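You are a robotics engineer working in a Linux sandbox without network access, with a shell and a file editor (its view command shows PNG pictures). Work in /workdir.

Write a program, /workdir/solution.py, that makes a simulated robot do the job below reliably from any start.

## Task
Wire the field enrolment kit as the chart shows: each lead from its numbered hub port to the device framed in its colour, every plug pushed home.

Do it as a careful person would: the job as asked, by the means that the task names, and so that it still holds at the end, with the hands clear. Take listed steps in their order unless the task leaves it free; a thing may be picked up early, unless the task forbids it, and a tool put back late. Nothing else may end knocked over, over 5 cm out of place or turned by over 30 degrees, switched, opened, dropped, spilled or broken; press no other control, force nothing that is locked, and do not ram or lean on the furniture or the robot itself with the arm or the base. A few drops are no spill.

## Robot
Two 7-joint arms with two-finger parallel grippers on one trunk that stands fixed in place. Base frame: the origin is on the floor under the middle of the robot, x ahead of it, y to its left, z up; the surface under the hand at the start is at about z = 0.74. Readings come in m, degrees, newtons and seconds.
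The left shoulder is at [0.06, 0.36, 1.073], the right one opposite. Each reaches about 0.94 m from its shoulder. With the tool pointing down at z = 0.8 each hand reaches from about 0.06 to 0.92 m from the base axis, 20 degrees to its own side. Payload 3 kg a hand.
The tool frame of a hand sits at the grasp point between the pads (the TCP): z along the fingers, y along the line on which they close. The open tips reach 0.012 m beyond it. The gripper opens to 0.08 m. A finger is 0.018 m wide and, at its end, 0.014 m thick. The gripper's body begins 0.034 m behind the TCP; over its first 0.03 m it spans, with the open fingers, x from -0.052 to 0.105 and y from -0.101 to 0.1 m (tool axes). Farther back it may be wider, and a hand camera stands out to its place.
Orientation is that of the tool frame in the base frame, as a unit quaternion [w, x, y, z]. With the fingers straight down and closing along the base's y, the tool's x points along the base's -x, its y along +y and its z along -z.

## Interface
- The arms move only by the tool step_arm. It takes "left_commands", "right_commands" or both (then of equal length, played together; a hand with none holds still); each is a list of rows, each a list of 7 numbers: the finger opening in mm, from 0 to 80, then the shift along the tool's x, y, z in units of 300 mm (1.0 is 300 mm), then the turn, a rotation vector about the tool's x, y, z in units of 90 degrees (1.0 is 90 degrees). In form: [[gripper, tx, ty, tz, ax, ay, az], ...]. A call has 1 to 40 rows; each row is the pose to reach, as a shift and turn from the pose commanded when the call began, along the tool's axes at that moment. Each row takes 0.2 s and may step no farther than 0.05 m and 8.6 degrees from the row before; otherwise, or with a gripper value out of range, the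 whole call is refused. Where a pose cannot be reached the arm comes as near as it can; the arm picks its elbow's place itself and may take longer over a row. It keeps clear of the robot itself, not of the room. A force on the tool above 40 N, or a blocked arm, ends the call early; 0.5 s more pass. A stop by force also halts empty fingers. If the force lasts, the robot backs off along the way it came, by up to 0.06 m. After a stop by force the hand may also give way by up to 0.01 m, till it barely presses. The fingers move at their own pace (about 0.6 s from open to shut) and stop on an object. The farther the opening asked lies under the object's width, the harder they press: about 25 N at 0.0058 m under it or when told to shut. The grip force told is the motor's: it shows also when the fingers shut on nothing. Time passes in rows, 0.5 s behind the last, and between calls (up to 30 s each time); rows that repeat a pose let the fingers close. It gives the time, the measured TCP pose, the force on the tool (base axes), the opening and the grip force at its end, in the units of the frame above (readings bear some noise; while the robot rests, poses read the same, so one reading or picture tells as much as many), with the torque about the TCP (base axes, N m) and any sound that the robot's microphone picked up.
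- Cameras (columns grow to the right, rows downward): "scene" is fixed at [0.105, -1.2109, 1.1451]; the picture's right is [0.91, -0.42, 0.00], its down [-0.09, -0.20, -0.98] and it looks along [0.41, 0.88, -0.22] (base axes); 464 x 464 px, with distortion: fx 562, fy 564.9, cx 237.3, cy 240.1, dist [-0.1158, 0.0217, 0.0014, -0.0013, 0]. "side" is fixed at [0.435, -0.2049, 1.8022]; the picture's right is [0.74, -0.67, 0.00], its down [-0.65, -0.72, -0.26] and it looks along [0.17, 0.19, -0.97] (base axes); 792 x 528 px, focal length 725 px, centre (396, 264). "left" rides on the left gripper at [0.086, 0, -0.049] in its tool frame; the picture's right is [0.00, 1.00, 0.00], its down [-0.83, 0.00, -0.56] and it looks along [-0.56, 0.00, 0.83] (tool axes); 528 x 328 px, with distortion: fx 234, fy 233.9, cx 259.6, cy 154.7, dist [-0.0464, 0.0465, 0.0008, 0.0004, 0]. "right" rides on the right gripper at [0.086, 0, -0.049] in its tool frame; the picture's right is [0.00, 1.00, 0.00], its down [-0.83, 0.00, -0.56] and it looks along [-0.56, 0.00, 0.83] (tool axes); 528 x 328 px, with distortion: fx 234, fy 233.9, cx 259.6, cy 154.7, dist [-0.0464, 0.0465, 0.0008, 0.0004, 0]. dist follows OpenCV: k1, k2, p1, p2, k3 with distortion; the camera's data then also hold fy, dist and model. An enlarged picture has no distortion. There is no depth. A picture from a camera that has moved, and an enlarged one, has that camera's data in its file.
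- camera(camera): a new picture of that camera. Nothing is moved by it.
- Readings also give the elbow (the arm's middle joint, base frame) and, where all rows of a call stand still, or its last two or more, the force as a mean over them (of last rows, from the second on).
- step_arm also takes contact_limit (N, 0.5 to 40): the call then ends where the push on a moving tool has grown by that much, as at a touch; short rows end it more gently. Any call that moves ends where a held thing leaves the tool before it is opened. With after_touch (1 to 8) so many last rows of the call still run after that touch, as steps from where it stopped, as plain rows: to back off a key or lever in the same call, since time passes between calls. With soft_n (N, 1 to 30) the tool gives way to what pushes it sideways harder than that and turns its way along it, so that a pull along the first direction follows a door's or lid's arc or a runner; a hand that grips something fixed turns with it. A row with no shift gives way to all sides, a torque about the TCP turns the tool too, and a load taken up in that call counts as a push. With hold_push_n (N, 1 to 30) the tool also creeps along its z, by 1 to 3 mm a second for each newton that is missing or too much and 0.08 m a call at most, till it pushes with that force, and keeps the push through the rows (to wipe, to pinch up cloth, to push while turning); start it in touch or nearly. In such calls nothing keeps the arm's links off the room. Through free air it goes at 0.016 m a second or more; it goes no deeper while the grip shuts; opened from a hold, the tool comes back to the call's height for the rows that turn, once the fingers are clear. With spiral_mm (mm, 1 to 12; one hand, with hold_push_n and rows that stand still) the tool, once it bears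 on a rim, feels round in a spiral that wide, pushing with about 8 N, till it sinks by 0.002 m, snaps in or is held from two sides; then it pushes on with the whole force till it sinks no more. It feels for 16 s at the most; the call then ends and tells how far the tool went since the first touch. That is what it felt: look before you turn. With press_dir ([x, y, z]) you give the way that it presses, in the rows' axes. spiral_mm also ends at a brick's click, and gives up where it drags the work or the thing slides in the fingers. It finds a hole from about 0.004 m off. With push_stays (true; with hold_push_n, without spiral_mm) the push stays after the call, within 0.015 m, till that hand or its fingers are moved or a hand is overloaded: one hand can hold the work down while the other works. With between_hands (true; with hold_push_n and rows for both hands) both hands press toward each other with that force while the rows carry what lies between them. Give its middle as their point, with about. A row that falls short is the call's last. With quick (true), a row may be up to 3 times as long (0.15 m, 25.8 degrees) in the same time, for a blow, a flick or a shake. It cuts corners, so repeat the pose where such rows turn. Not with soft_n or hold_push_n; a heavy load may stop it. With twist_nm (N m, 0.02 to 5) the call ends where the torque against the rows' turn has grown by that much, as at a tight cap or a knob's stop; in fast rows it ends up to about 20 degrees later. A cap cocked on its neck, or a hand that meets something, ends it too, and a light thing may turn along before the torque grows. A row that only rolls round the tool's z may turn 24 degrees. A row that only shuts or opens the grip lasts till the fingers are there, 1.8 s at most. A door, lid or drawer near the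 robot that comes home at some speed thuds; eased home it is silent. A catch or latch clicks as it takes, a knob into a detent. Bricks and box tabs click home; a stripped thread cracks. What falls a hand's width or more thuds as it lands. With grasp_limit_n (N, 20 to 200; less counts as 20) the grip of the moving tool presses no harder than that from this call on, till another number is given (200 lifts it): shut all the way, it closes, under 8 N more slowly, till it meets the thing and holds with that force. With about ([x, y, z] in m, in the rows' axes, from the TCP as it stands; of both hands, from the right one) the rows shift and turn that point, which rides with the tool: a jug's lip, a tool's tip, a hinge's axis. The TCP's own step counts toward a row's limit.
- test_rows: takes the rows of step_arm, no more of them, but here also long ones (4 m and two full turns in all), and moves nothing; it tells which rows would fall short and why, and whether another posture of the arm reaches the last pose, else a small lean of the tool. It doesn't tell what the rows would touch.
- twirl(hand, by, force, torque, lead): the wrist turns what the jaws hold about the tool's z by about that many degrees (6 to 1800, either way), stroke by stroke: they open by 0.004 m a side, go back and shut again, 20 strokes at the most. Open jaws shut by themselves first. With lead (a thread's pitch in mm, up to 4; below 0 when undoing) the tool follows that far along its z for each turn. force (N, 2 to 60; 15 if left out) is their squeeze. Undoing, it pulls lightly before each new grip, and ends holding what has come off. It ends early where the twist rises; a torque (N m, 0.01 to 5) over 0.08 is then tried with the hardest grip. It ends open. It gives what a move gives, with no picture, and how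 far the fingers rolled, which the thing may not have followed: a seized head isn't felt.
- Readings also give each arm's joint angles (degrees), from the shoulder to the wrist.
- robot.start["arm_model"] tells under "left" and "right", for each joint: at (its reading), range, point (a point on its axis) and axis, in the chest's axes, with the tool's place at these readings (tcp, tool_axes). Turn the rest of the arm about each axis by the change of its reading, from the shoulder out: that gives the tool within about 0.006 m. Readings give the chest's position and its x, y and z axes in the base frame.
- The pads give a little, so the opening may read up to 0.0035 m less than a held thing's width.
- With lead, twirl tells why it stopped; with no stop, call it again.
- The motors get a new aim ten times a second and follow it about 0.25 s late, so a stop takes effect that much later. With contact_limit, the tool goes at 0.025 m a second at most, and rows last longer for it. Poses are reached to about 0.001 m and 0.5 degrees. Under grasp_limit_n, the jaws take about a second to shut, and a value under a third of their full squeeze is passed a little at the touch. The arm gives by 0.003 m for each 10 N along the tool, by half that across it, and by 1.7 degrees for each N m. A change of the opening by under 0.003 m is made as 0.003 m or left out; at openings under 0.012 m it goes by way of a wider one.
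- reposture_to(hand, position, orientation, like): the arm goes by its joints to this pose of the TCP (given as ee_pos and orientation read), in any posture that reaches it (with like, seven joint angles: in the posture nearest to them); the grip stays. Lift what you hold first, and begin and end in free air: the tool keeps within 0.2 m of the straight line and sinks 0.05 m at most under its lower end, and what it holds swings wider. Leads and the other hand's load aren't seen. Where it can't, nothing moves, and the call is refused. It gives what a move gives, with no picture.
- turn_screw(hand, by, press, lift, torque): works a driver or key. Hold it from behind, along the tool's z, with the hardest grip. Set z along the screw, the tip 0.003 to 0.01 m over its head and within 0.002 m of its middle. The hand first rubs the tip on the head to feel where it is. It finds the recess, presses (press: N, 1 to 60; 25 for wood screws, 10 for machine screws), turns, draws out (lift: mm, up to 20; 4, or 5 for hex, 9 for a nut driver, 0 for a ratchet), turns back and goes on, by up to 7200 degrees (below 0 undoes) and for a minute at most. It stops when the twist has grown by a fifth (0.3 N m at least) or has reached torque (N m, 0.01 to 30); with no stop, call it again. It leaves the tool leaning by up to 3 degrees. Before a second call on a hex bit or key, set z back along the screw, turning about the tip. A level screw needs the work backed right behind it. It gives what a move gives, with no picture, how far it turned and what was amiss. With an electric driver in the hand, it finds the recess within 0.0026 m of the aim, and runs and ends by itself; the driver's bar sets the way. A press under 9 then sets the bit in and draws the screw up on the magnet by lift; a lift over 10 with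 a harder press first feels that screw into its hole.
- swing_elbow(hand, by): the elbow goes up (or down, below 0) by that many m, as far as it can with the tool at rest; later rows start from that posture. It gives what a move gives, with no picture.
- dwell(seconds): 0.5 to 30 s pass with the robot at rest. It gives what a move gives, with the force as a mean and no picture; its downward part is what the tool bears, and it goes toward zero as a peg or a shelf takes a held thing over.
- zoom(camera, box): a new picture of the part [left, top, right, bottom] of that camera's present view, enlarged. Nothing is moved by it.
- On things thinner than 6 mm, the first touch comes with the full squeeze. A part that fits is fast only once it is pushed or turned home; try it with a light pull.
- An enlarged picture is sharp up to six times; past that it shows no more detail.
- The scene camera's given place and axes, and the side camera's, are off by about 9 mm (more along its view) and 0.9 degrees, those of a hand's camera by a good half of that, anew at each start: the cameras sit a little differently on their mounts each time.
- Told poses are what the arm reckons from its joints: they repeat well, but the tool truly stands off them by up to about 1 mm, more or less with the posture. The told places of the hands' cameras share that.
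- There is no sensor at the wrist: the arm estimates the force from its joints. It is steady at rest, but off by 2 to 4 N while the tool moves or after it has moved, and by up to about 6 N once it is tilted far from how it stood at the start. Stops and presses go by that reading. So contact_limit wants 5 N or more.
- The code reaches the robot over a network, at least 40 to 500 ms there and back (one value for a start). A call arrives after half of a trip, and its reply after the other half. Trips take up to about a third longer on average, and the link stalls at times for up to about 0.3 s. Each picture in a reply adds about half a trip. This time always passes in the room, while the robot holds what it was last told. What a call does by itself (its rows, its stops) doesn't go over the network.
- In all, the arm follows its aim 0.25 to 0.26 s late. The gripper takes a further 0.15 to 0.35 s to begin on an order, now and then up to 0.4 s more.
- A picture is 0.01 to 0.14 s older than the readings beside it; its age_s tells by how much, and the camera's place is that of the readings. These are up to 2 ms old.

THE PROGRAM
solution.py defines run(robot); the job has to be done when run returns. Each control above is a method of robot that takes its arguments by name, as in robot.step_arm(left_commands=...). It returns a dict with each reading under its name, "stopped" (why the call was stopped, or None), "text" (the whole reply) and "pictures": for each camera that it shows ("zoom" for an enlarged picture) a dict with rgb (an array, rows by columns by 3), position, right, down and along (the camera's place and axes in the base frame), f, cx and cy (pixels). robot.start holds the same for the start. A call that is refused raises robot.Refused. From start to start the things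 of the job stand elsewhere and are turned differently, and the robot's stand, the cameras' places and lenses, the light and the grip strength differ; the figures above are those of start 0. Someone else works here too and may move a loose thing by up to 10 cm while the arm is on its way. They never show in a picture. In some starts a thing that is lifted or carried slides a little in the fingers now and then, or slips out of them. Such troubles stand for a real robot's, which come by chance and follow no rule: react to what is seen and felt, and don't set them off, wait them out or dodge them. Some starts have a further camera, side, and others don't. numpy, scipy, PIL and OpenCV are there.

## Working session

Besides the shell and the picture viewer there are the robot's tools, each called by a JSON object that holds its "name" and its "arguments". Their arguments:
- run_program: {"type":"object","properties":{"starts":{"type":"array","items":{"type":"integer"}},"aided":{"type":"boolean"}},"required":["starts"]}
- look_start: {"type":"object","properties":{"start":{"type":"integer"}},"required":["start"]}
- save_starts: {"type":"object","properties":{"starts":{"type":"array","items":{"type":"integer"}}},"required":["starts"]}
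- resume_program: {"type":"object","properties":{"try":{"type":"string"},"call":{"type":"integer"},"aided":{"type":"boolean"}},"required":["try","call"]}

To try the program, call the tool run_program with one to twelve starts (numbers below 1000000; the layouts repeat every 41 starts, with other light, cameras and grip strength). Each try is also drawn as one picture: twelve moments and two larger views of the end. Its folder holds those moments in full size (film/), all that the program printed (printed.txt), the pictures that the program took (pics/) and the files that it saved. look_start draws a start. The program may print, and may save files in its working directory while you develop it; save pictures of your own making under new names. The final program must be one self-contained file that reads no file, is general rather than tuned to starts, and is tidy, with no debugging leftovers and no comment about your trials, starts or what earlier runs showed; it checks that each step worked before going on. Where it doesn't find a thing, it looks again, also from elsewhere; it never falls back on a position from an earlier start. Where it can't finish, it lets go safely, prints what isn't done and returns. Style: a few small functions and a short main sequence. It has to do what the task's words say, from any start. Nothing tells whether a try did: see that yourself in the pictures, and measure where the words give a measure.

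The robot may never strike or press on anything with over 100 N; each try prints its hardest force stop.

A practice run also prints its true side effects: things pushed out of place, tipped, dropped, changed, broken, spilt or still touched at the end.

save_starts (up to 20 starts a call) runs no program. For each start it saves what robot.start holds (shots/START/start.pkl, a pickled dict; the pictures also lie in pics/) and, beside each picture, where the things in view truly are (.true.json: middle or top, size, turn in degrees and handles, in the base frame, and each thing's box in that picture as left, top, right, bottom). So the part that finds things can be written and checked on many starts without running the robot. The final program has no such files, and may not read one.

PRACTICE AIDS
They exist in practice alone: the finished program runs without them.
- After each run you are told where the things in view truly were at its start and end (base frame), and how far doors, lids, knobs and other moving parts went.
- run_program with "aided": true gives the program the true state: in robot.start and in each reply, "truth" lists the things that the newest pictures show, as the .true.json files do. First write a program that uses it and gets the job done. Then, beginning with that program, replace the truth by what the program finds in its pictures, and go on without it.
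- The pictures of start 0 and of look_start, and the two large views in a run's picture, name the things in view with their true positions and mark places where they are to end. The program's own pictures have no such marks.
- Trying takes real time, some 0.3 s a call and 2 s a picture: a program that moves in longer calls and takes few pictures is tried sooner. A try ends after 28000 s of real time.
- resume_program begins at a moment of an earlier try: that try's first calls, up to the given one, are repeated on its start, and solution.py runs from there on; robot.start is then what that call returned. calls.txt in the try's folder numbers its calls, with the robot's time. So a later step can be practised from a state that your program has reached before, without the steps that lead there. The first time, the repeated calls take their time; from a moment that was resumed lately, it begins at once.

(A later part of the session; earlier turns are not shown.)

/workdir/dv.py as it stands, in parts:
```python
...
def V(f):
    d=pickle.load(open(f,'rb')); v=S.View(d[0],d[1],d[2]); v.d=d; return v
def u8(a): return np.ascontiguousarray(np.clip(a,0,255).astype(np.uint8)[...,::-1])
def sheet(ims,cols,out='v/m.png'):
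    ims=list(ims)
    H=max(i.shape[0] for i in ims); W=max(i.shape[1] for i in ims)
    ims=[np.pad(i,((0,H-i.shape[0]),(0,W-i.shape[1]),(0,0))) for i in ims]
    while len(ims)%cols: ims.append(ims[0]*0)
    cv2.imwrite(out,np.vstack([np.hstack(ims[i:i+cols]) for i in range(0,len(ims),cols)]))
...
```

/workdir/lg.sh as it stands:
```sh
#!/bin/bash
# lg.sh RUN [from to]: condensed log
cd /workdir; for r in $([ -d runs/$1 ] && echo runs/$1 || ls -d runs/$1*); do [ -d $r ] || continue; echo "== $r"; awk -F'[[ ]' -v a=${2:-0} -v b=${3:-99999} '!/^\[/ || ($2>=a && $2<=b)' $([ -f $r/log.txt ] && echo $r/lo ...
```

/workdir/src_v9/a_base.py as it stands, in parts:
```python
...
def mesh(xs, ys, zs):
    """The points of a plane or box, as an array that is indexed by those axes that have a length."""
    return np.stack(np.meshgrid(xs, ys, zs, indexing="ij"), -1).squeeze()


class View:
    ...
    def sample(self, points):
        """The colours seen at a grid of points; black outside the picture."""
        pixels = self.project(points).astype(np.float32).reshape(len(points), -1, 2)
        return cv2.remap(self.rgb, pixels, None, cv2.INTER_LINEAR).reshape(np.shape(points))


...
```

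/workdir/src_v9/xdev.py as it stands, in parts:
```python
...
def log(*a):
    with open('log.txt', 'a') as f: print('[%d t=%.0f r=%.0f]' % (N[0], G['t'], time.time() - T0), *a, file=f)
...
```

```bash
cd /workdir; python3 sm.py 029_start46 | cut -c1-170; grep -n "force on the tool" runs/029_start46/log.txt runs/029_start60/log.txt | cut -c1-200
```

```text
== runs/029_start46 36 attempts; real 4341 s
   37 pur(-273 -268 -116) dev A r p25 b0 s90 op28.8 lay-253,-520,-91
   55 gre(-253 142 92) dev A l p14 b6 s0 op16.2 lay-253,520,91
   72 pur(-255 -232 -88) dev A r p14 b6 s0 op19.2 lay-253,-520,-90
   90 gre(-266 241 92) dev A l p14 b10 s0 op16.2 lay-262,520,92 SLIP
   108 gre(-251 264 85) dev A l p14 b6 s0 op16.2 lay-244,520,90
   125 pur(-260 -245 -90) dev A r p25 b0 s90 op28.8 lay-253,-520,-91
   143 red(-228 346 95) dev A l p14 b6 s0 op11.2 lay-226,475,93
   160 yel(-143 -257 -87) dev A r p14 b6 s0 op16.2 lay-199,-520,-94
   178 whi(-53 -262 -91) dev A r p25 b0 s90 op28.8 lay-145,-520,-93
   196 ora(-15 189 86) dev A l p32 b0 s-90 op28.8 lay-100,520,90
   213 blu(-12 -196 -82) dev A r p25 b0 s90 op28.8 lay-109,-475,-75
   233 red(-195 -68 -85) hub  l p14 b6 s0 op11.2 h-0.2/0 IN
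   257 blu(-68 65 81) hub  l p25 b0 s-90 op28.8 lay-91,-89,50
   275 blu(-99 -593 -84) dev A NOLOOK r p14 b44 s180 op2.6 lay-91,-475,-50
   295 blu(-64 -486 -25) dev A r p14 b6 s0 op14.4 lay-91,-461,-24
   313 blu(-87 -65 53) hub  r p28 b10 s0 op14.2 h-2.5/5 IN
   338 ora(-90 -24 -88) hub  l p22 b0 s42 op16.1 lay-145,-45,-95
   356 ora(-99 474 84) dev A l p14 b10 s0 op16.2 lay-100,520,87
   373 ora(-149 -21 -85) hub  l p14 b6 s0 op16.2 h-0.7/0 IN
   396 pur(-242 25 81) hub  r p14 b6 s0 op19.2 h0.3/-1 IN
   420 yel(-187 31 92) hub  r p14 b6 s0 op16.2 h1.0/-1 IN
   444 whi(-140 32 115) hub  r p14 b-9 s180 op16.2 lay-181,-15,100
   464 whi(-182 -9 121) hub  r p28 b10 s0 op16.2 h0.0/0 IN
   491 gre(-216 -237 -105) hub  l p14 b6 s0 FORCE op19.4 lay-181,-282,-83
   509 gre(-187 -283 -101) hub  l p23 b7 s0 op16.4 h4.8/3 h-1.2/5 IN
   541 pur(-255 -264 -90) dev A r p28 b10 s0 op19.2 lay-253,-401,-90
   559 ora(-100 522 86) dev  l p23 b7 s0 op16.2 h0.8/0 IN
   582 yel(-213 -494 -102) dev  r p14 b10 s0 op16.2 h0.3/0 IN
   603 whi(-145 -437 -87) dev  r p14 b6 s0 op16.2 h3.0/-12 h-5.2/13 FAIL lay-181,-431,-88
   648 whi(-179 -418 -77) dev  r p14 b10 s0 op16.3 h0.0/1 IN
   672 gre(-257 225 145) dev  l p14 b3 s180 op16.2 lay-226,297,100
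   689 gre(-228 297 96) dev  l p23 b7 s0 op16.1 h0.3/-1 IN
   710 blu(-84 -475 -63) dev  r p25 b0 s90 op28.8 lay-100,-520,-60
   727 blu(-100 -520 -61) dev  r p14 b6 s0 op14.4 h-1.5/1 IN
   754 red(-230 505 74) dev  l p23 b7 s0 op11.3 h0.3/0 IN
   777 pur(-287 -297 -83) dev  r p32 b9 s0 op19.2 h-0.2/0 IN
runs/029_start46/log.txt:336:[497 t=1231 r=2499]       > stopped in row 1 (left hand): the force on the tool passed its limit at 176 N (the readings are from after the stop); the commanded pose is now
runs/029_start60/log.txt:793:[541 t=1316 r=2240]       > stopped (left hand): the force on the tool passed its limit at 52 N (the readings are from after the stop); the commanded pose is now the measu
```

```bash
cd /workdir && python3 sm.py 029_start33 | cut -c1-170; python3 sm.py 029 FORCE POP SLIP FAIL reseat MISS GONE| grep -v "^$" | cut -c1-150
```

```text
== runs/029_start33 43 attempts; real 5592 s
   37 gre(-283 361 91) dev A l p14 b6 s0 op16.2 lay-271,520,89
   56 pur(-242 -282 -95) dev A r p28 b10 s0 op19.3 lay-244,-520,-92
   74 yel(-143 -261 -88) dev A r p14 b6 s0 op16.2 lay-199,-520,-88
   94 ora(-115 167 90) dev A l p14 b6 s0 op16.2 lay-145,520,95
   111 blu(-114 -122 -78) dev A r p14 b6 s0 op14.0 lay-145,-475,-93
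   129 ora(-136 268 91) dev A l p14 b10 s0 op16.0 lay-145,520,93
   146 blu(-125 -226 -85) dev A r p14 b-9 s180 op14.2 lay-145,-475,-92
   164 ora(-141 273 90) dev A l p23 b7 s0 op16.2 lay-145,520,92
   189 blu(-134 -229 -90) dev A r p14 b3 s0 op14.4 lay-145,-475,-92
   214 red(-31 316 62) dev A l p32 b0 s-90 op28.8 lay-100,475,86
   239 whi(-28 -184 -84) dev A r p25 b0 s90 op28.8 lay-100,-520,-92
   264 blu(-126 127 79) hub  r p14 b6 s0 op14.2 h-0.2/9 IN
   289 red(-103 369 88) dev A l p25 b0 s-90 op28.8 lay-100,475,85
   306 red(-134 -69 -113) hub  l p14 b6 s0 op11.2 h-5.5/-4 h-1.2/4 FAIL lay-136,163,-100
   339 red(-128 151 -80) hub  r p14 b44 s180 MISS0.0
   358 red(-128 151 -82) hub  NOLOOK l p22 b0 s-25 op11.3 lay-181,163,-82
   377 red(-169 133 -93) hub  l p14 b6 s0 op12.1 h0.0/13 FAIL lay-208,-45,-90
   399 red(-88 422 86) dev A l p25 b0 s-90 op28.8 lay-100,490,81
   416 ora(-161 -76 -98) hub  l p14 b0 s138 op16.4 lay-145,-119,-98
   434 red(-183 31 -156) hub  l p23 b7 s0 MISS16.6
   449 red(-191 31 -153) hub  l p14 b6 s0 op11.3 h0.3/21 FAIL lay-235,89,-100
   468 ora(-147 -104 -72) hub  l p25 b0 s90 op28.8 lay-208,-45,-100
   486 ora(-210 -45 -78) hub  l p14 b6 s0 op16.2 h2.8/-6 IN
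   509 pur(-224 23 89) hub  r p14 b6 s0 op19.3 h0.3/-1 IN
   533 yel(-185 25 90) hub  r p14 b6 s0 op16.2 h0.8/0 IN
   558 whi(-123 17 111) hub  r p25 b0 s-90 op28.8 lay-154,30,100
   579 whi(-153 32 101) hub  r p14 b6 s0 op16.0 h0.0/0 IN
   605 gre(-282 -27 -90) hub  l p14 b6 s0 op16.0 h0.5/0 IN
   630 blu(-110 -77 -44) dev A r p14 b6 s0 op14.4 lay-154,-342,-43
   648 red(-129 307 79) dev A l p14 b6 s0 op11.2 lay-127,475,82
   665 blu(-158 -226 -70) dev A r p14 b10 s0 op14.2 lay-145,-461,-71
   689 red(-144 342 81) dev A l p23 b7 s0 op11.2 lay-145,475,89
   706 blu(-135 -276 -64) dev A r p14 b6 s0 op14.0 lay-145,-446,-66
   728 red(-143 377 86) dev A l p14 b6 s0 op11.2 lay-145,475,90
   745 yel(-18 -43 -1) dev  r p14 b92 s0 op2.7 lay-91,-163,12
   770 yel(-197 -471 -84) dev  r p14 b60 s180 op3.1 lay-163,-490,-81
   791 yel(-166 -490 -83) dev  r p14 b6 s0 op16.6 h6.8/-2 h0.3/-2 IN
   823 ora(-158 180 131) dev  r p14 b6 s0 op16.2 lay-172,238,100
   842 ora(-166 213 120) dev  r p28 b10 s0 op16.2 h1.0/-1 IN
   869 whi(-96 -442 -81) dev  r p25 b0 s90 op28.8 lay-109,-401,-81
   887 whi(-101 -417 -84) dev  r p25 b0 s90 op28.8 lay-118,-446,-87
   905 whi(-117 -449 -88) dev  r p14 b6 s0 op16.2 h0.0/0 IN
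   932 gre(-275 427 99) dev  l p14 b10 s0 op16.2 h1.0/0 h-0.5/0 IN
== runs/029_start33 43 attempts; real 5592 s
   306 red(-134 -69 -113) hub  l p14 b6 s0 op11.2 h-5.5/-4 h-1.2/4 FAIL lay-136,163,-100
   339 red(-128 151 -80) hub  r p14 b44 s180 MISS0.0
   377 red(-169 133 -93) hub  l p14 b6 s0 op12.1 h0.0/13 FAIL lay-208,-45,-90
   434 red(-183 31 -156) hub  l p23 b7 s0 MISS16.6
   449 red(-191 31 -153) hub  l p14 b6 s0 op11.3 h0.3/21 FAIL lay-235,89,-100
== runs/029_start34 31 attempts; real 3087 s
   670 reseat ('purple', 'hub')
== runs/029_start35 29 attempts; real 3342 s
   470 ora(-97 521 75) dev  l p14 b10 s0 op16.4 h0.5/0 FAIL lay-100,490,77
   620 pur(-246 -472 -82) dev  r p32 b9 s0 op19.3 reach FAIL lay-217,-490,-83
== runs/029_start36 33 attempts; real 3435 s
   484 yel(-164 24 80) hub  r p14 b6 s0 op16.2 h2.8/-4 h0.3/-4 FAIL lay-127,30,83
== runs/029_start41 30 attempts; real 3225 s
   355 whi(-133 172 126) hub  r p14 b10 s0 MISS0.0
== runs/029_start42 27 attempts; real 2673 s
== runs/029_start44 29 attempts; real 2913 s
== runs/029_start45 29 attempts; real 2665 s
   601 reseat ('orange', 'device')
   625 reseat ('red', 'hub')
== runs/029_start46 36 attempts; real 4341 s
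   90 gre(-266 241 92) dev A l p14 b10 s0 op16.2 lay-262,520,92 SLIP
   491 gre(-216 -237 -105) hub  l p14 b6 s0 FORCE op19.4 lay-181,-282,-83
   603 whi(-145 -437 -87) dev  r p14 b6 s0 op16.2 h3.0/-12 h-5.2/13 FAIL lay-181,-431,-88
== runs/029_start52 33 attempts; real 3806 s
   535 blu(-136 -543 -99) dev  l p14 b6 s0 op14.4 h-1.0/-10 h-0.2/0 FAIL lay-145,-505,-100 reach
   571 blu(-142 -513 -71) dev  l p14 b10 s0 op14.3 h-0.5/-10 h-0.7/-2 FAIL lay-172,-505,-70
   603 blu(-171 -507 -68) dev  l p14 b6 s0 op14.3 h-1.5/-10 h-0.2/0 FAIL lay-163,-475,-64
   729 reseat ('white', 'hub')
== runs/029_start60 37 attempts; real 3399 s
   521 gre(-255 -27 -90) hub  l p14 b6 s0 op16.2 h-0.2/0 reach IN FORCE
   682 pur(-253 -430 -70) dev  l p25 b0 s90 reach MISS-
   742 reseat ('red', 'device')
   766 reseat ('blue', 'hub')
   787 reseat ('purple', 'device')
   812 reseat ('red', 'hub')
== runs/029_start68 37 attempts; real 3749 s
   409 whi(-72 26 64) hub  r p22 b0 s-42 op17.0 lay-136,-15,89 SLIP
   724 reseat ('purple', 'hub')
   745 reseat ('orange', 'device')
   761 reseat ('blue', 'device')
```

```bash
cd /workdir && W=260 ./lg.sh 029_start46 485 512; grep -n "^49[3-9]\|^ *49[3-9]" runs/029_start46/calls.txt | cut -c1-300; W=260 ./lg.sh 029_start60 525 546; python3 ends.py 0.7 029_start46:491 029_start46:509
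```

```text
== runs/029_start46
[486 2456] unwind right J[32,18,-74,126,22,51,-55] J[0,-22,0,141,0,61,0]
[491 2470] survey -> 8: blu(-82 -490 -56 0.96) whi(-145 -438 -86 0.85)
[491 2470] work_order -> gre
[491 2470] handle gre(-216 -237 -105 0.91) hub l (-214.1 -231.5 17.8 -105 14 0) b6 s0 c0.39 
[493 2477] look_closely -> gre(-214 -239 -105 0.94)
[493 2477] pick l (-212.8 -233.5 17.8 -105 14 0) b6 s0 c0.48
[496 2487] l to (-212.8 -233.5 17.8 -105 14 0) at (-212.6 -233.3 18.7 -104.6 14.1 -0.2) F [ 0. -3. 2.] op 22 
[497 2499] > stopped in row 1 (left hand): the force on the tool passed its limit at 176 N (the readings are from after the stop); the commanded pose is now the me
[497 2499] l to (-212.7 -233.4 18.2) at (-212.7 -234 18.9 -104.6 14.1 -0.3) F [-1. -3. 1.] op 19.4 STOP
[497 2499] pick -> ok
[497 2499] lay_down gre(-214 -239 -105 0.94)
[497 2500] free_spot -> ('gre(-181 -282 -83 0.00)', False)
[498 2551] l to (-181.8 -276.3 48.9 -82.5 14.1 0) at (-182 -276.2 49.4 -82.4 14.3 0.3) F [-2. 0. 1.] op 16.3 
[499 2570] l to (-181.9 -276.3 18.9) at (-181.5 -276.1 20 -82.4 14.4 0.3) F [-1. -1. -0.] op 16.3 
[509 2623] survey -> 8: gre(-238 227 115 1.00) gre(-187 -283 -101 0.97) yel(-211 -495 -97 1.00) pur(-264 -511 -93 0.98) ^gre8
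[509 2623] work_order -> gre
[509 2624] handle gre(-187 -283 -101 0.97) hub l (-186 -276.1 18.6 -101 23 0) b7 s0 c0.39 
[511 2630] look_closely -> gre(-187 -285 -103 1.00)
[511 2630] pick l (-185.4 -278.5 18.6 -103 23 0) b7 s0 c0.43
493:493 1223.7 s zoom
494:494 1226.6 s step_arm
495:495 1227.9 s step_arm
496:496 1229.4 s step_arm
497:497 1230.7 s step_arm
498:498 1235.3 s step_arm
499:499 1237.7 s step_arm
== runs/029_start60
[525 2188] > head pan, tilt: [8.1, 46.6]
[526 2190] > head pan, tilt: [8.1, 46.6]
[526 2190] l to (-255 -21.7 14.8 -90 14 0) at (-255.7 -22.1 15 -90 13.9 0.1) F [-2. 1. 0.] op 21.7 
[527 2191] > head pan, tilt: [8.1, 46.6]
[527 2191] l to (-255.3 -21.8 14.9) at (-255.5 -21.9 15 -89.8 14 -0) F [-1. 1. 0.] op 16.2 
[527 2191] pick -> ok
[527 2191] plug_in ('green', 'hub')
[528 2205] > head pan, tilt: [8.1, 46.6]
[529 2206] see_held -> lift -0.2 tilt 0
[530 2211] > head pan, tilt: [8.1, 46.6]
[531 2218] > head pan, tilt: [8.1, 46.6]
[531 2218] l to (-21 0 49.8 0 14 0) at (-25.1 -0.3 49.7 0.2 13.8 -0.1) F [ 1. 1. -4.] op 16.2 STOP
[532 2220] > head pan, tilt: [8.1, 46.6]
[532 2220] l to (-20.2) at (-24.6 -0.3 49.9 0.2 13.6 -0) F [-10. 2. -2.] op 16.2 
[533 2223] > head pan, tilt: [8.1, 46.6]
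[533 2223] l to (-18.5) at (-24 -0.3 50.1 0.2 13.4 -0) F [-13. 1. -2.] op 16.2 
[534 2227] > head pan, tilt: [8.1, 46.6]
[534 2227] l to (-16.7) at (-20.8 -0.3 50.1 0.3 13.4 -0) F [-11. 2. -1.] op 16.2 
[535 2230] > head pan, tilt: [8.1, 46.6]
[535 2230] > heard: snap
[535 2230] l to (-12.3) at (-19.1 -0.1 50 0.1 13.3 0.1) F [-15. 1. 0.] op 16.2 
[536 2232] > head pan, tilt: [8.1, 46.6]
[536 2232] l to (-19.1) at (-19.2 -0.1 49.8 0.1 13.8 -0.2) F [-1. -2. -3.] op 16.2 
[537 2234] > head pan, tilt: [8.1, 46.6]
[538 2235] > left hand out of reach, approached as far as the arm can: row 2 (row 2: joint 5, 6 at its end (1 is at the shoulder); short by 0.022 m and 1 degrees
[538 2235] > head pan, tilt: [8.1, 46.6]
[538 2235] plug_in -> True
[539 2237] > left hand out of reach, approached as far as the arm can: row 1 (row 1: joint 5, 6 at its end (1 is at the shoulder); short by 0.026 m and 1 degrees
[539 2237] > head pan, tilt: [8.1, 46.6]
[540 2238] > left hand out of reach, approached as far as the arm can: row 1 (row 1: joint 5, 6 at its end (1 is at the shoulder); short by 0.017 m and 0 degrees
[540 2238] > head pan, tilt: [8.1, 46.6]
[541 2240] > head pan, tilt: [8.1, 46.6]
[541 2240] > stopped (left hand): the force on the tool passed its limit at 52 N (the readings are from after the stop); the commanded pose is now the measured one
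[541 2240] unwind left J[30,38,4,97,162,-33,-133] J[20,27,5,119,124,-11,-114]
[542 2243] > head pan, tilt: [8.1, 46.6]
[544 2249] > head pan, tilt: [8.1, 46.6]
[546 2255] > head pan, tilt: [8.1, 46.6]
```

View /workdir/v/m.png

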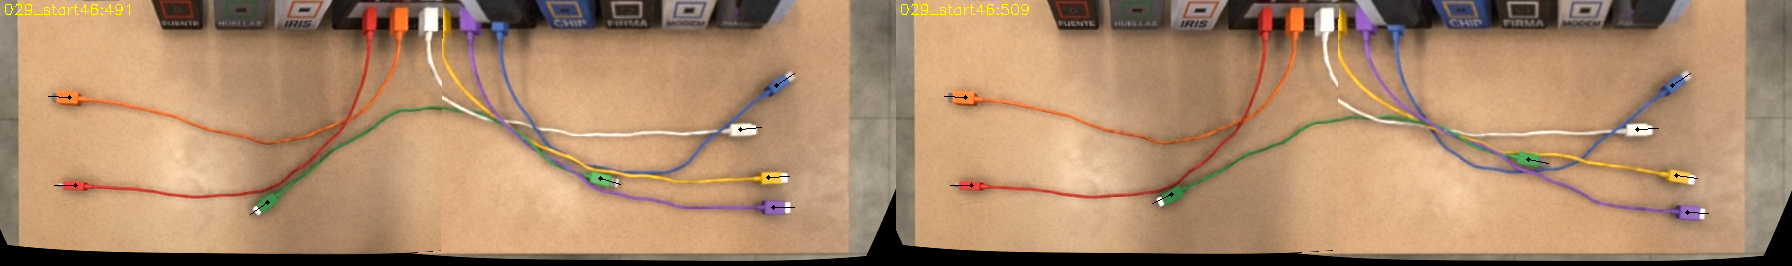

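```bash
cd /workdir && python3 - <<'E'
import glob,re
for f in sorted(glob.glob('runs/0[12]*/log.txt')):
    L=[l for l in open(f) if 'head pan' not in l]
    for i,l in enumerate(L):
        m=re.search(r'passed its limit at (\d+) N',l)
        if m:
            ctx=[x for x in L[:i] if re.search(r'\] (pick|plug_in|lay_down|free_spot|see_held|reseat|survey|roll_flat|handle)',x)][-1]
            print(f[5:-8],l.split()[0],m[1],'row' if 'in row' in l else '   ',re.sub(r'\[.*?\] ','',ctx.strip())[:60],'|',re.sub(r'\[.*?\] +','',L[i+1].strip(),1)[:100])
E
cat > t_one.py <<'E'
from dv import *
import sys
ims=[]
for a in sys.argv[1:]:
    run,n,x,y=a.split(':'); v=V(glob.glob('runs/%s/p%03d_*.pkl'%(run,int(n)))[0]); x,y=float(x)/1e3,float(y)/1e3
    P=S.mesh(x+np.arange(.05,-.05,-.00025),y+np.arange(.07,-.07,-.00025),.0055); im=u8(v.sample(P)); cv2.putText(im,a,(2,12),0,.45,(0,255,255),1); ims.append(im)
sheet(ims,3)
E
python3 t_one.py 029_start46:493:-214:-239 029_start46:511:-187:-285
```

```text
024_start1 [752 62 row roll_flat -> 0.0 | l to (-254.6 751.7 233.5 0.0 0.0 0.0) at (-239.2 179.4 180.6 -74.8 10.0 -0.0) F [ 4. -9. -3.] op 26.
024_start1 [755 51 row roll_flat -> 0.0 | l to (-239.2 179.4 270.0 0.0 0.0 0.0) at (-235.0 161.6 197.7 -58.4 9.0 -0.9) F [  8. -13.  -7.] op 2
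024_start1 [757 57 row roll_flat -> 0.0 | l to (-165.0 250.0 280.0 0.0 -15.0 0.0) at (-217.8 159.2 205.7 -50.5 5.4 -2.8) F [  3. -11.  -3.] op
024_start1 [762 48 row roll_flat -> 0.0 | l to (-254.6 751.7 233.5 0.0 0.0 0.0) at (-187.1 356.0 257.6 -1.2 -10.3 -3.8) F [  5. -23.  -6.] op 
024_start1 [771 62 row handle pur(-224 292 93 0.99) hub r (-223.8 280.7 15.6 93.0 2 | l to (-254.6 751.7 233.5 0.0 0.0 0.0) at (-128.9 386.9 200.9 -0.9 -12.7 -2.3) F [  4. -24.  -5.] op 
024_start1 [787 49 row pick -> MISS | l to (-254.6 751.7 233.5 0.0 0.0 0.0) at (-187.6 361.4 255.8 -1.6 -10.2 -4.1) F [  6. -24.  -8.] op 
024_start1 [833 41 row free_spot -> ('(-259.1 -279.8 16.5 -119.1 13.9 0.0)', True) | l to (-165.0 250.0 280.0 0.0 -15.0 0.0) at (-137.8 85.8 113.1 -108.5 12.2 0.3) F [ 9.  5. -4.] op 35
024_start1 [834 45 row free_spot -> ('(-259.1 -279.8 16.5 -119.1 13.9 0.0)', True) | l to (-200.0 85.8 270.0 0.0 0.0 0.0) at (-136.1 97.1 135.9 -104.7 11.0 -1.3) F [ 6.  3. -4.] op 36.4
024_start16 [331 43 row see_held -> lift 0.8 tilt -4 | r to (-12.6) at (-20.9 197.2 52.8 -0.5 13.4 -0.4) F [-8. -7.  2.] op 16.0 STOP
024_start16 [332 45 row see_held -> lift 0.8 tilt -4 | r to (-11.5) at (-19.8 197.4 52.2 -0.7 13.0 -0.8) F [-3. -5.  1.] op 16.0 STOP
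024_start25 [298 40 row free_spot -> ('(-260.6 507.4 14.4 -61.9 14.1 0.0)', True) | l to (-241.4 517.8 16.9) at (-241.8 517.8 16.8 -61.7 14.3 -0.2) F [-0.  2.  2.] op 0.0 STOP
024_start39 [503 48 row plug_in ('red', 'device') | l to (-53.0 360.1 52.6 0.0 13.9 0.0) at (-152.5 315.3 64.9 3.3 15.9 -1.7) F [ 6. -7. -1.] op 11.2 ST
025_start12 [476 53 row free_spot -> ('(-117.5 -387.0 14.5 80.0 14.1 0.0)', False) | r to (-165.0 -250.0 280.0 0.0 -15.0 0.0) at (-122.3 -275.5 131.1 68.4 10.3 2.6) F [ 4. 11. -7.] op 3
025_start12 [477 54 row free_spot -> ('(-117.5 -387.0 14.5 80.0 14.1 0.0)', False) | r to (-200.0 -275.5 270.0 0.0 0.0 0.0) at (-133.0 -265.6 157.5 61.8 10.0 3.3) F [-2.  1.  1.] op 31.
025_start12 [478 52     free_spot -> ('(-117.5 -387.0 14.5 80.0 14.1 0.0)', False) | unwind right J[-18,28,25,117,-2,36,-63] J[-14,9,21,128,-1,41,-34]
025_start12 [528 52 row free_spot -> ('(-215.6 -300.9 14.2 80.0 13.8 0.0)', False) | r to (-165.0 -250.0 280.0 0.0 -15.0 0.0) at (-176.0 -254.6 137.7 68.6 10.9 0.1) F [ 9.  6. -5.] op 1
025_start19 [559 50 row plug_in ('orange', 'hub') | r to (-55.0 76.0 58.3 0.0 32.3 0.0) at (-95.2 -35.2 53.8 1.9 32.0 -3.0) F [ 1. -9. -1.] op 15.9 STOP
025_start19 [604 54 row plug_in ('orange', 'hub') | l to (-52.0 76.0 56.0 0.0 13.9 0.0) at (-97.7 -19.3 65.7 2.3 15.1 -1.8) F [ 2. -6. -0.] op 2.3 STOP
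025_start2 [315 57 row free_spot -> ('(-126.4 -328.5 21.0 -10.0 25.0 0.0)', False) | r to (-126.4 -328.5 51.0 -10.0 25.0 0.0) at (-37.2 -333.4 21.4 -15.8 25.0 -0.0) F [ 2. -0. -2.] op 0
025_start37 [548 55     pick -> MISS | unwind right J[-40,41,62,149,-90,48,-208] J[-25,20,41,145,-58,53,-134]
025_start37 [549 58 row pick -> MISS | r to (-165.0 -250.0 280.0 0.0 -15.0 0.0) at (-99.7 -242.3 98.5 -155.0 16.3 27.2) F [ 4. 16. -7.] op 
025_start37 [687 59 row free_spot -> ('(-124.7 -347.0 21.0 17.0 14.0 0.0)', False) | r to (-165.0 -250.0 280.0 0.0 -15.0 0.0) at (-93.9 -252.4 109.9 17.1 12.6 -1.2) F [ 3. 12. -7.] op 7
025_start37 [688 49 row free_spot -> ('(-124.7 -347.0 21.0 17.0 14.0 0.0)', False) | r to (-200.0 -252.4 270.0 0.0 0.0 0.0) at (-98.1 -242.7 139.1 19.5 11.8 0.8) F [  3.  12. -11.] op 7
025_start37 [689 47     free_spot -> ('(-124.7 -347.0 21.0 17.0 14.0 0.0)', False) | unwind right J[-1,0,12,166,10,1,-17] J[5,-9,5,160,17,22,-21]
025_start6 [47 40 row free_spot -> ('(-217.2 384.0 14.9 88.0 14.0 0.0)', False) | l to (-217.0 384.1 14.9) at (-216.4 384.1 14.9 88.0 13.9 0.0) F [0. 0. 0.] op 10.9 STOP
025_start6 [133 41 row see_held -> lift 2.5 tilt -5 | l to (-12.7) at (-20.0 37.5 50.7 2.2 10.3 -0.3) F [-3.  2.  3.] op 15.8 STOP
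025_start7 [671 49     pick -> MISS | unwind left J[-39,63,70,131,-89,70,-209] J[-34,54,63,131,-81,68,-186]
025_start7 [672 58 row pick -> MISS | l to (-165.0 250.0 280.0 0.0 -15.0 0.0) at (-200.5 55.2 121.1 84.6 18.4 -2.6) F [ 14.  -8. -14.] op 
026_start2 [117 131 row free_spot -> ('pur(-118 -450 -75 0.00)', True) | r to (-106.5 -451.5 22.0 15.0 -40.0 0.0) at (-107.6 -451.9 25.1 14.5 -34.2 0.0) F [-3.  2.  0.] op 2
026_start2 [118 59 row free_spot -> ('pur(-118 -450 -75 0.00)', True) | r to (-107.6 -451.9 18.1) at (-107.0 -452.0 23.3 14.5 -34.1 0.0) F [ 1.  0. -2.] op 28.8 STOP
027_start12 [184 43 row see_held -> lift -0.5 tilt 0 | r to (-8.0) at (-19.4 79.3 53.1 -1.0 19.5 -1.2) F [-12.  -2.   5.] op 15.7 STOP
027_start15 [498 50 row free_spot -> ('ora(-118 150 32 0.00)', False) | r to (-154.6 -749.9 232.9 0.0 0.0 0.0) at (-163.4 -293.2 185.9 15.4 8.3 0.0) F [ 4. 15. -6.] op 16.6
027_start17 [466 43 row plug_in ('orange', 'device') | l to (-56.0 197.6 49.7 0.0 13.9 0.0) at (-134.4 146.9 64.6 19.1 14.9 -0.8) F [-2.  3. -1.] op 0.0 ST
027_start18 [635 40 row free_spot -> ('blu(-208 30 90 0.00)', True) | r to (-216.7 36.6 21.3 0.2 34.0 0.0) at (-216.2 36.8 27.8 0.1 33.8 0.2) F [-1. -2.  3.] op 53.1 STOP
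027_start19 [154 60 row plug_in -> True | r to (-165.0 -250.0 280.0 0.0 -15.0 0.0) at (-71.8 -117.8 157.4 1.1 8.5 2.7) F [ 4. 11. -7.] op 49.9
027_start19 [155 49 row plug_in -> True | r to (-200.0 -117.8 270.0 0.0 0.0 0.0) at (-100.3 -97.9 178.7 1.6 7.9 4.6) F [ 3.  7. -4.] op 70.7 S
027_start22 [61 40 row pick l (-136.2 161.0 17.8 89.0 14.0 0.0) b10 s0 c0.41 | l to (-136.2 161.0 17.8 89.0 14.0 0.0) at (-136.5 160.5 19.7 88.9 14.1 -0.1) F [ 1. -1.  2.] op 21.6
027_start22 [592 42 row see_held -> lift 0.3 tilt 1 | l to (-12.9) at (-21.3 358.3 52.1 1.6 13.1 2.8) F [-3. -4.  2.] op 11.0 STOP
027_start7 [396 40 row free_spot -> ('red(-208 285 87 0.00)', False) | l to (-208.5 277.8 15.6) at (-208.5 278.2 15.8 87.1 23.1 0.0) F [-2.  1. -1.] op 11.4 STOP
027_start7 [554 40 row pick l (-229.2 -191.7 17.8 -138.0 14.0 0.0) b6 s0 c0.26 | l to (-228.7 -191.7 24.2) at (-228.5 -191.2 24.8 -138.1 13.9 -0.3) F [1. 4. 1.] op 0.0 STOP
028_start20 [85 40 row pick r (-156.0 -257.1 20.2 1.0 14.0 0.0) b0 s90 c1.00 | r to (-156.0 -257.1 20.2 1.0 14.0 0.0) at (-155.9 -257.9 21.1 1.1 14.0 -0.0) F [-1. -1.  1.] op 36.7
028_start27 [719 50 row free_spot -> ('yel(-145 193 106 0.00)', np.True_) | l to (-165.0 250.0 280.0 0.0 -15.0 0.0) at (-152.5 218.8 212.9 33.4 -5.8 -2.3) F [ 3. -5. -7.] op 74
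028_start27 [784 60 row plug_in ('yellow', 'hub') | l to (-52.0 -38.0 49.6 0.0 14.3 0.0) at (-109.8 35.3 59.8 14.8 15.7 1.4) F [ 4.  4. -2.] op 16.1 STO
028_start29 [422 41 row see_held -> lift 0.0 tilt 0 | l to (-13.6) at (-22.9 -76.5 52.6 -0.2 10.7 1.5) F [-4. -1.  1.] op 20.0 STOP
028_start29 [423 42 row see_held -> lift 0.0 tilt 0 | l to (-12.9) at (-20.8 -76.4 52.8 0.4 10.1 1.6) F [-1.  4.  2.] op 20.0 STOP
028_start29 [424 49 row see_held -> lift 0.0 tilt 0 | l to (-10.5) at (-19.2 -76.5 53.2 0.9 9.4 1.5) F [ 1. -2. -2.] op 20.0 STOP
028_start29 [425 48 row see_held -> lift 0.0 tilt 0 | l to (-8.6) at (-18.0 -76.8 53.8 1.3 8.3 2.0) F [-4.  2.  2.] op 20.0 STOP
029_start46 [497 176 row pick l (-212.8 -233.5 17.8 -105.0 14.0 0.0) b6 s0 c0.48 | l to (-212.7 -233.4 18.2) at (-212.7 -234.0 18.9 -104.6 14.1 -0.3) F [-1. -3.  1.] op 19.4 STOP
029_start60 [541 52     plug_in -> True | unwind left J[30,38,4,97,162,-33,-133] J[20,27,5,119,124,-11,-114]<stdin>:8: DeprecationWarning: 'count' is passed as positional argument
```

View /workdir/v/m.png

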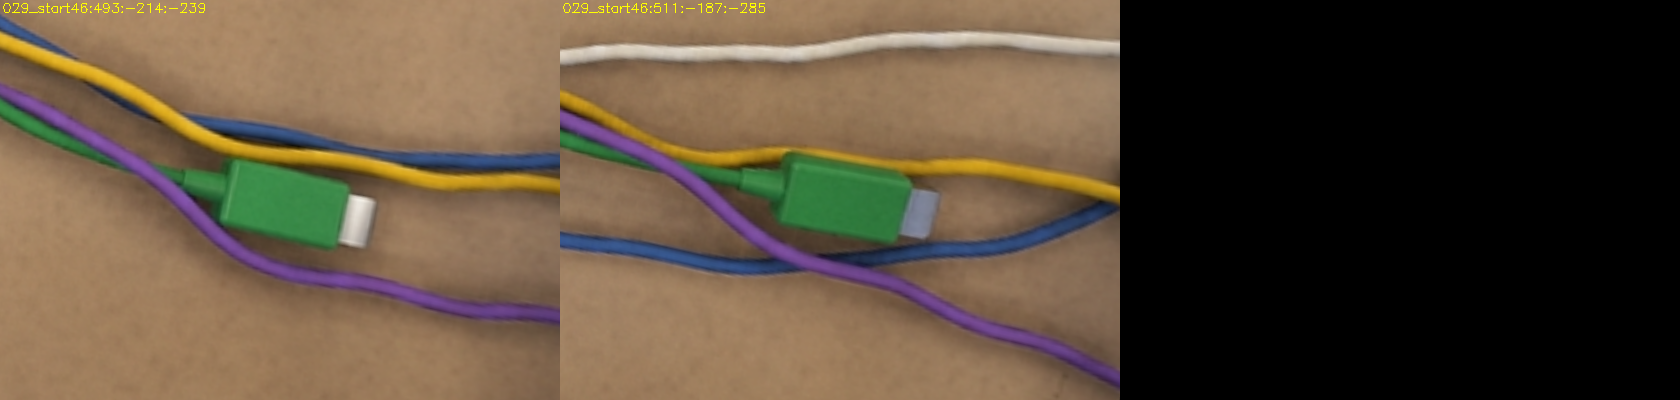

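```bash
cd /workdir && python3 ends.py 0.75 029_start46:37 029_start46:55 029_start46:72 029_start46:90 029_start46:108 029_start46:125 029_start46:143 029_start46:233 029_start33:94 029_start33:111 029_start33:129 029_start33:146 029_start33:214 029_start33:264
```

```text
(no output)
```

View /workdir/v/m.png

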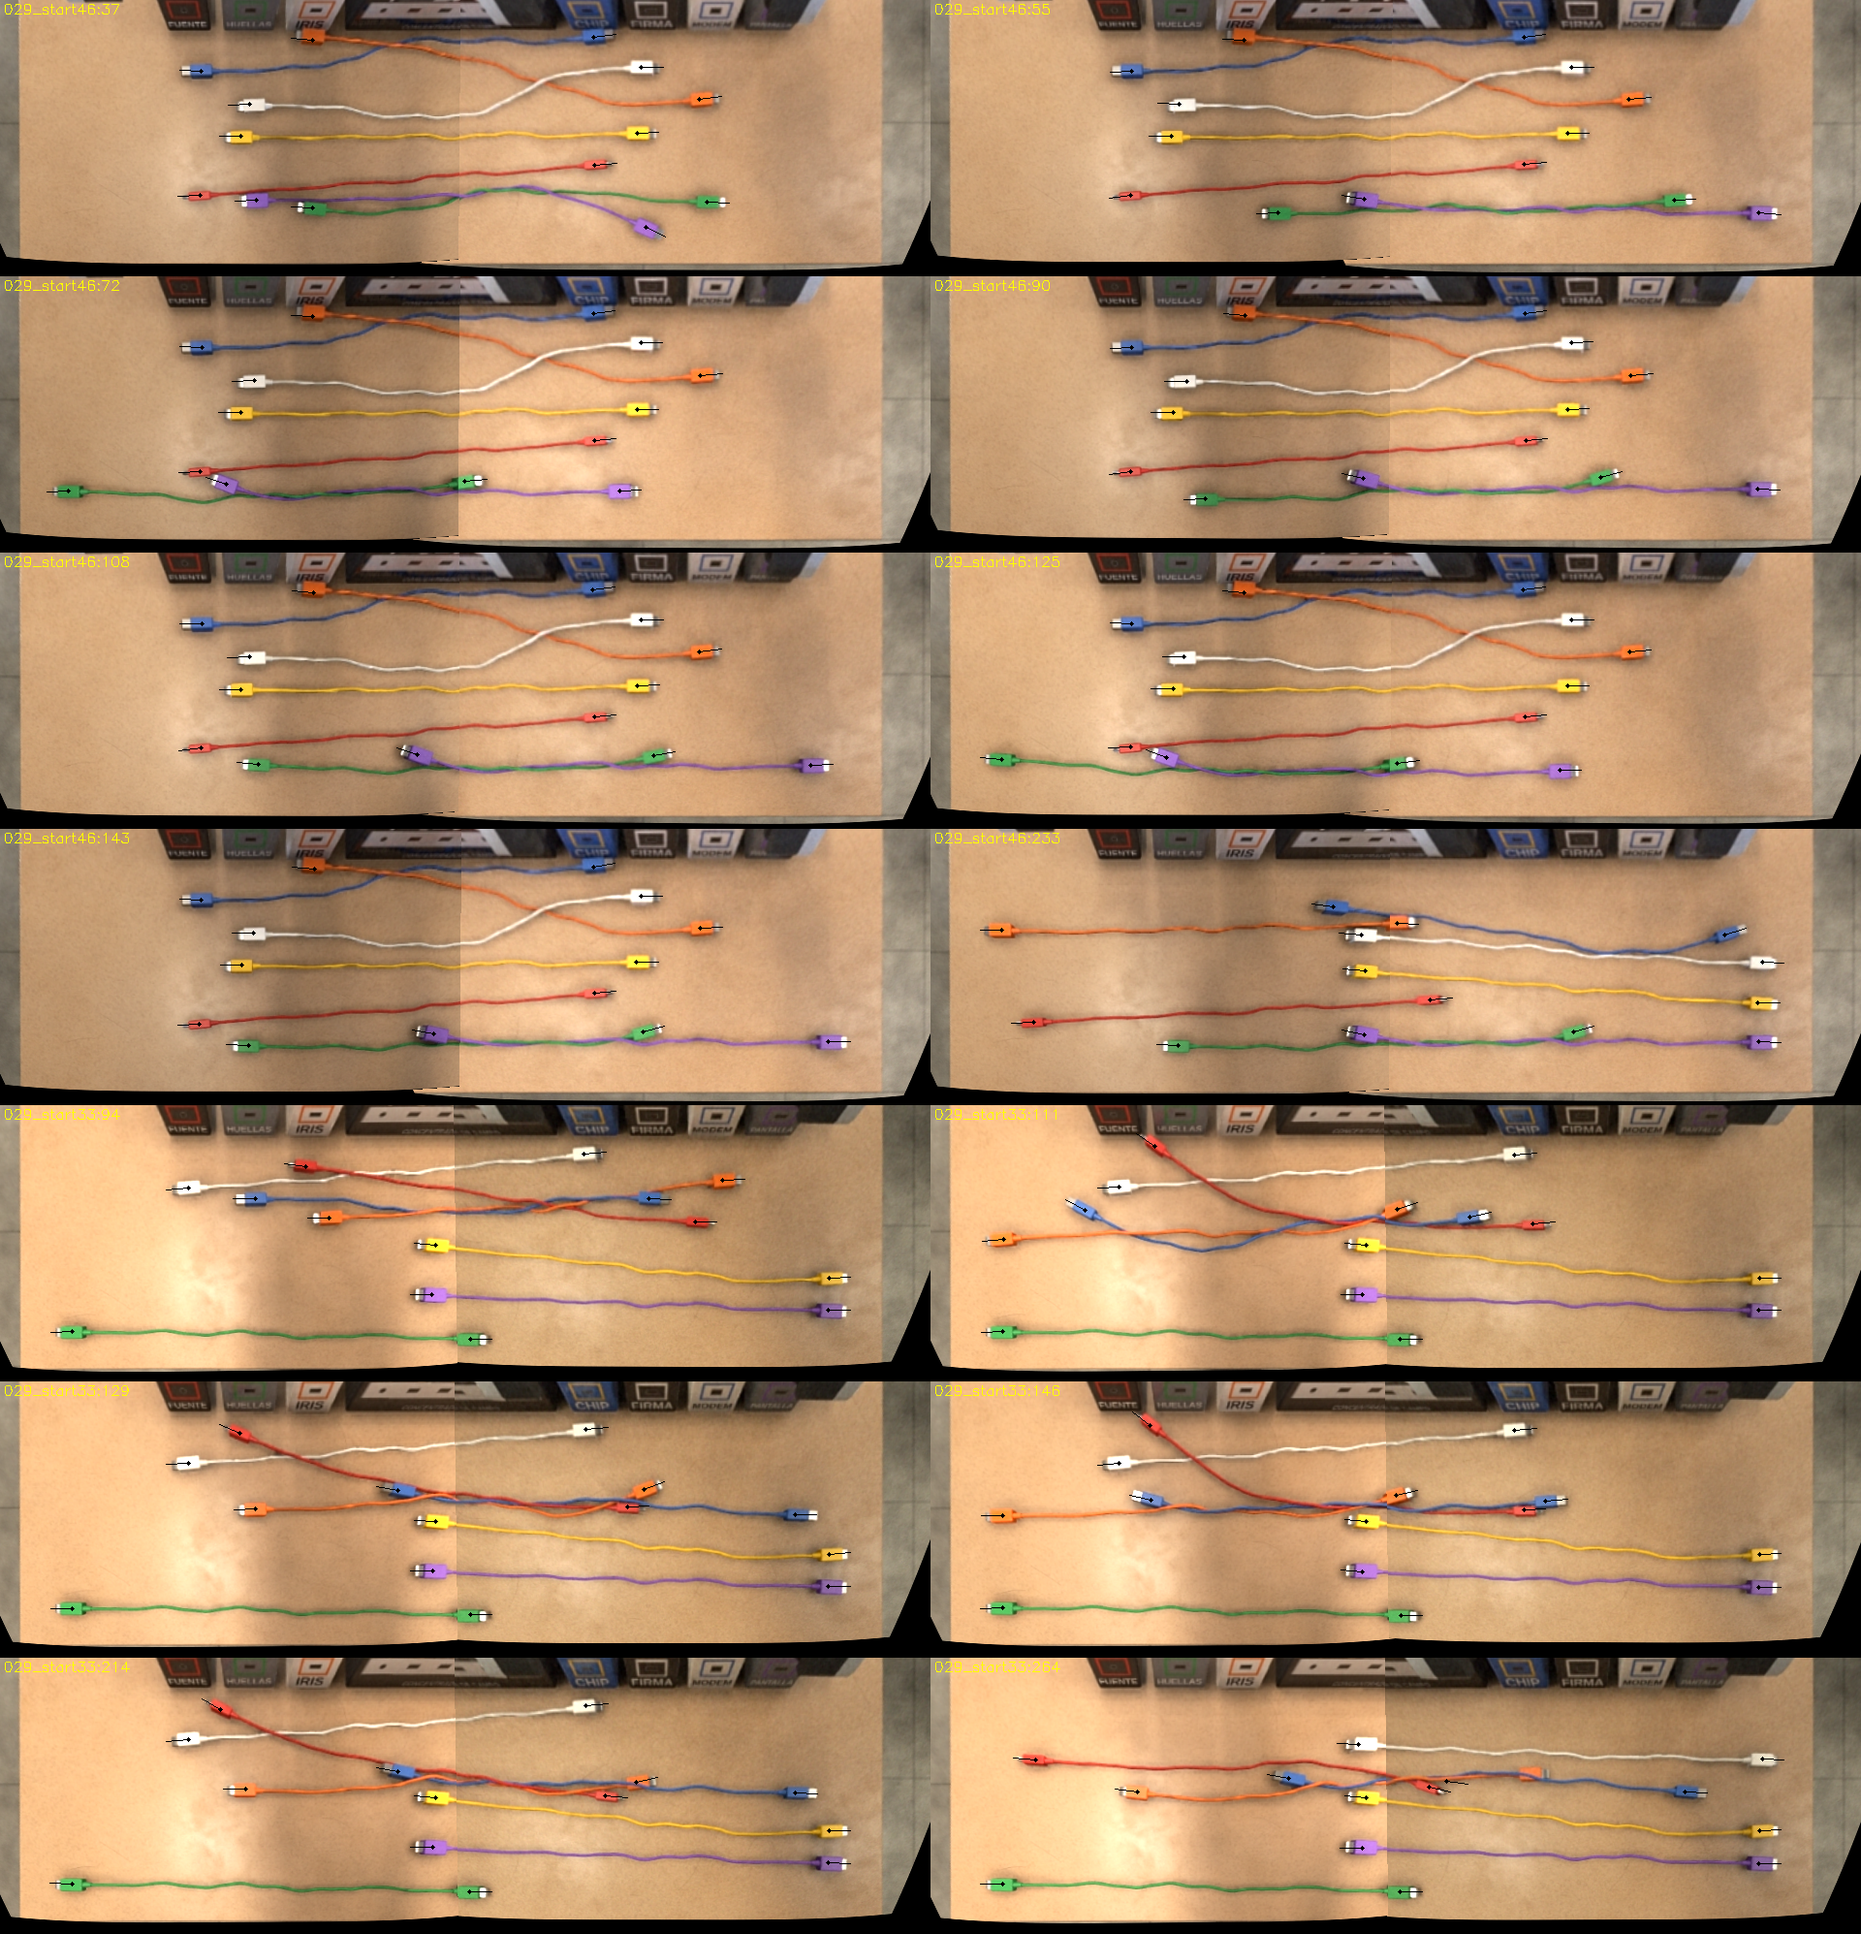

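```bash
cd /workdir && python3 ends.py 0.75 029_start33:289 029_start33:306 029_start33:339 029_start33:377 029_start33:399 029_start33:434 029_start33:468 029_start33:509 029_start33:630 029_start33:665 029_start33:745 029_start33:823 029_start33:905 029_start33
```

```text
(no output)
```

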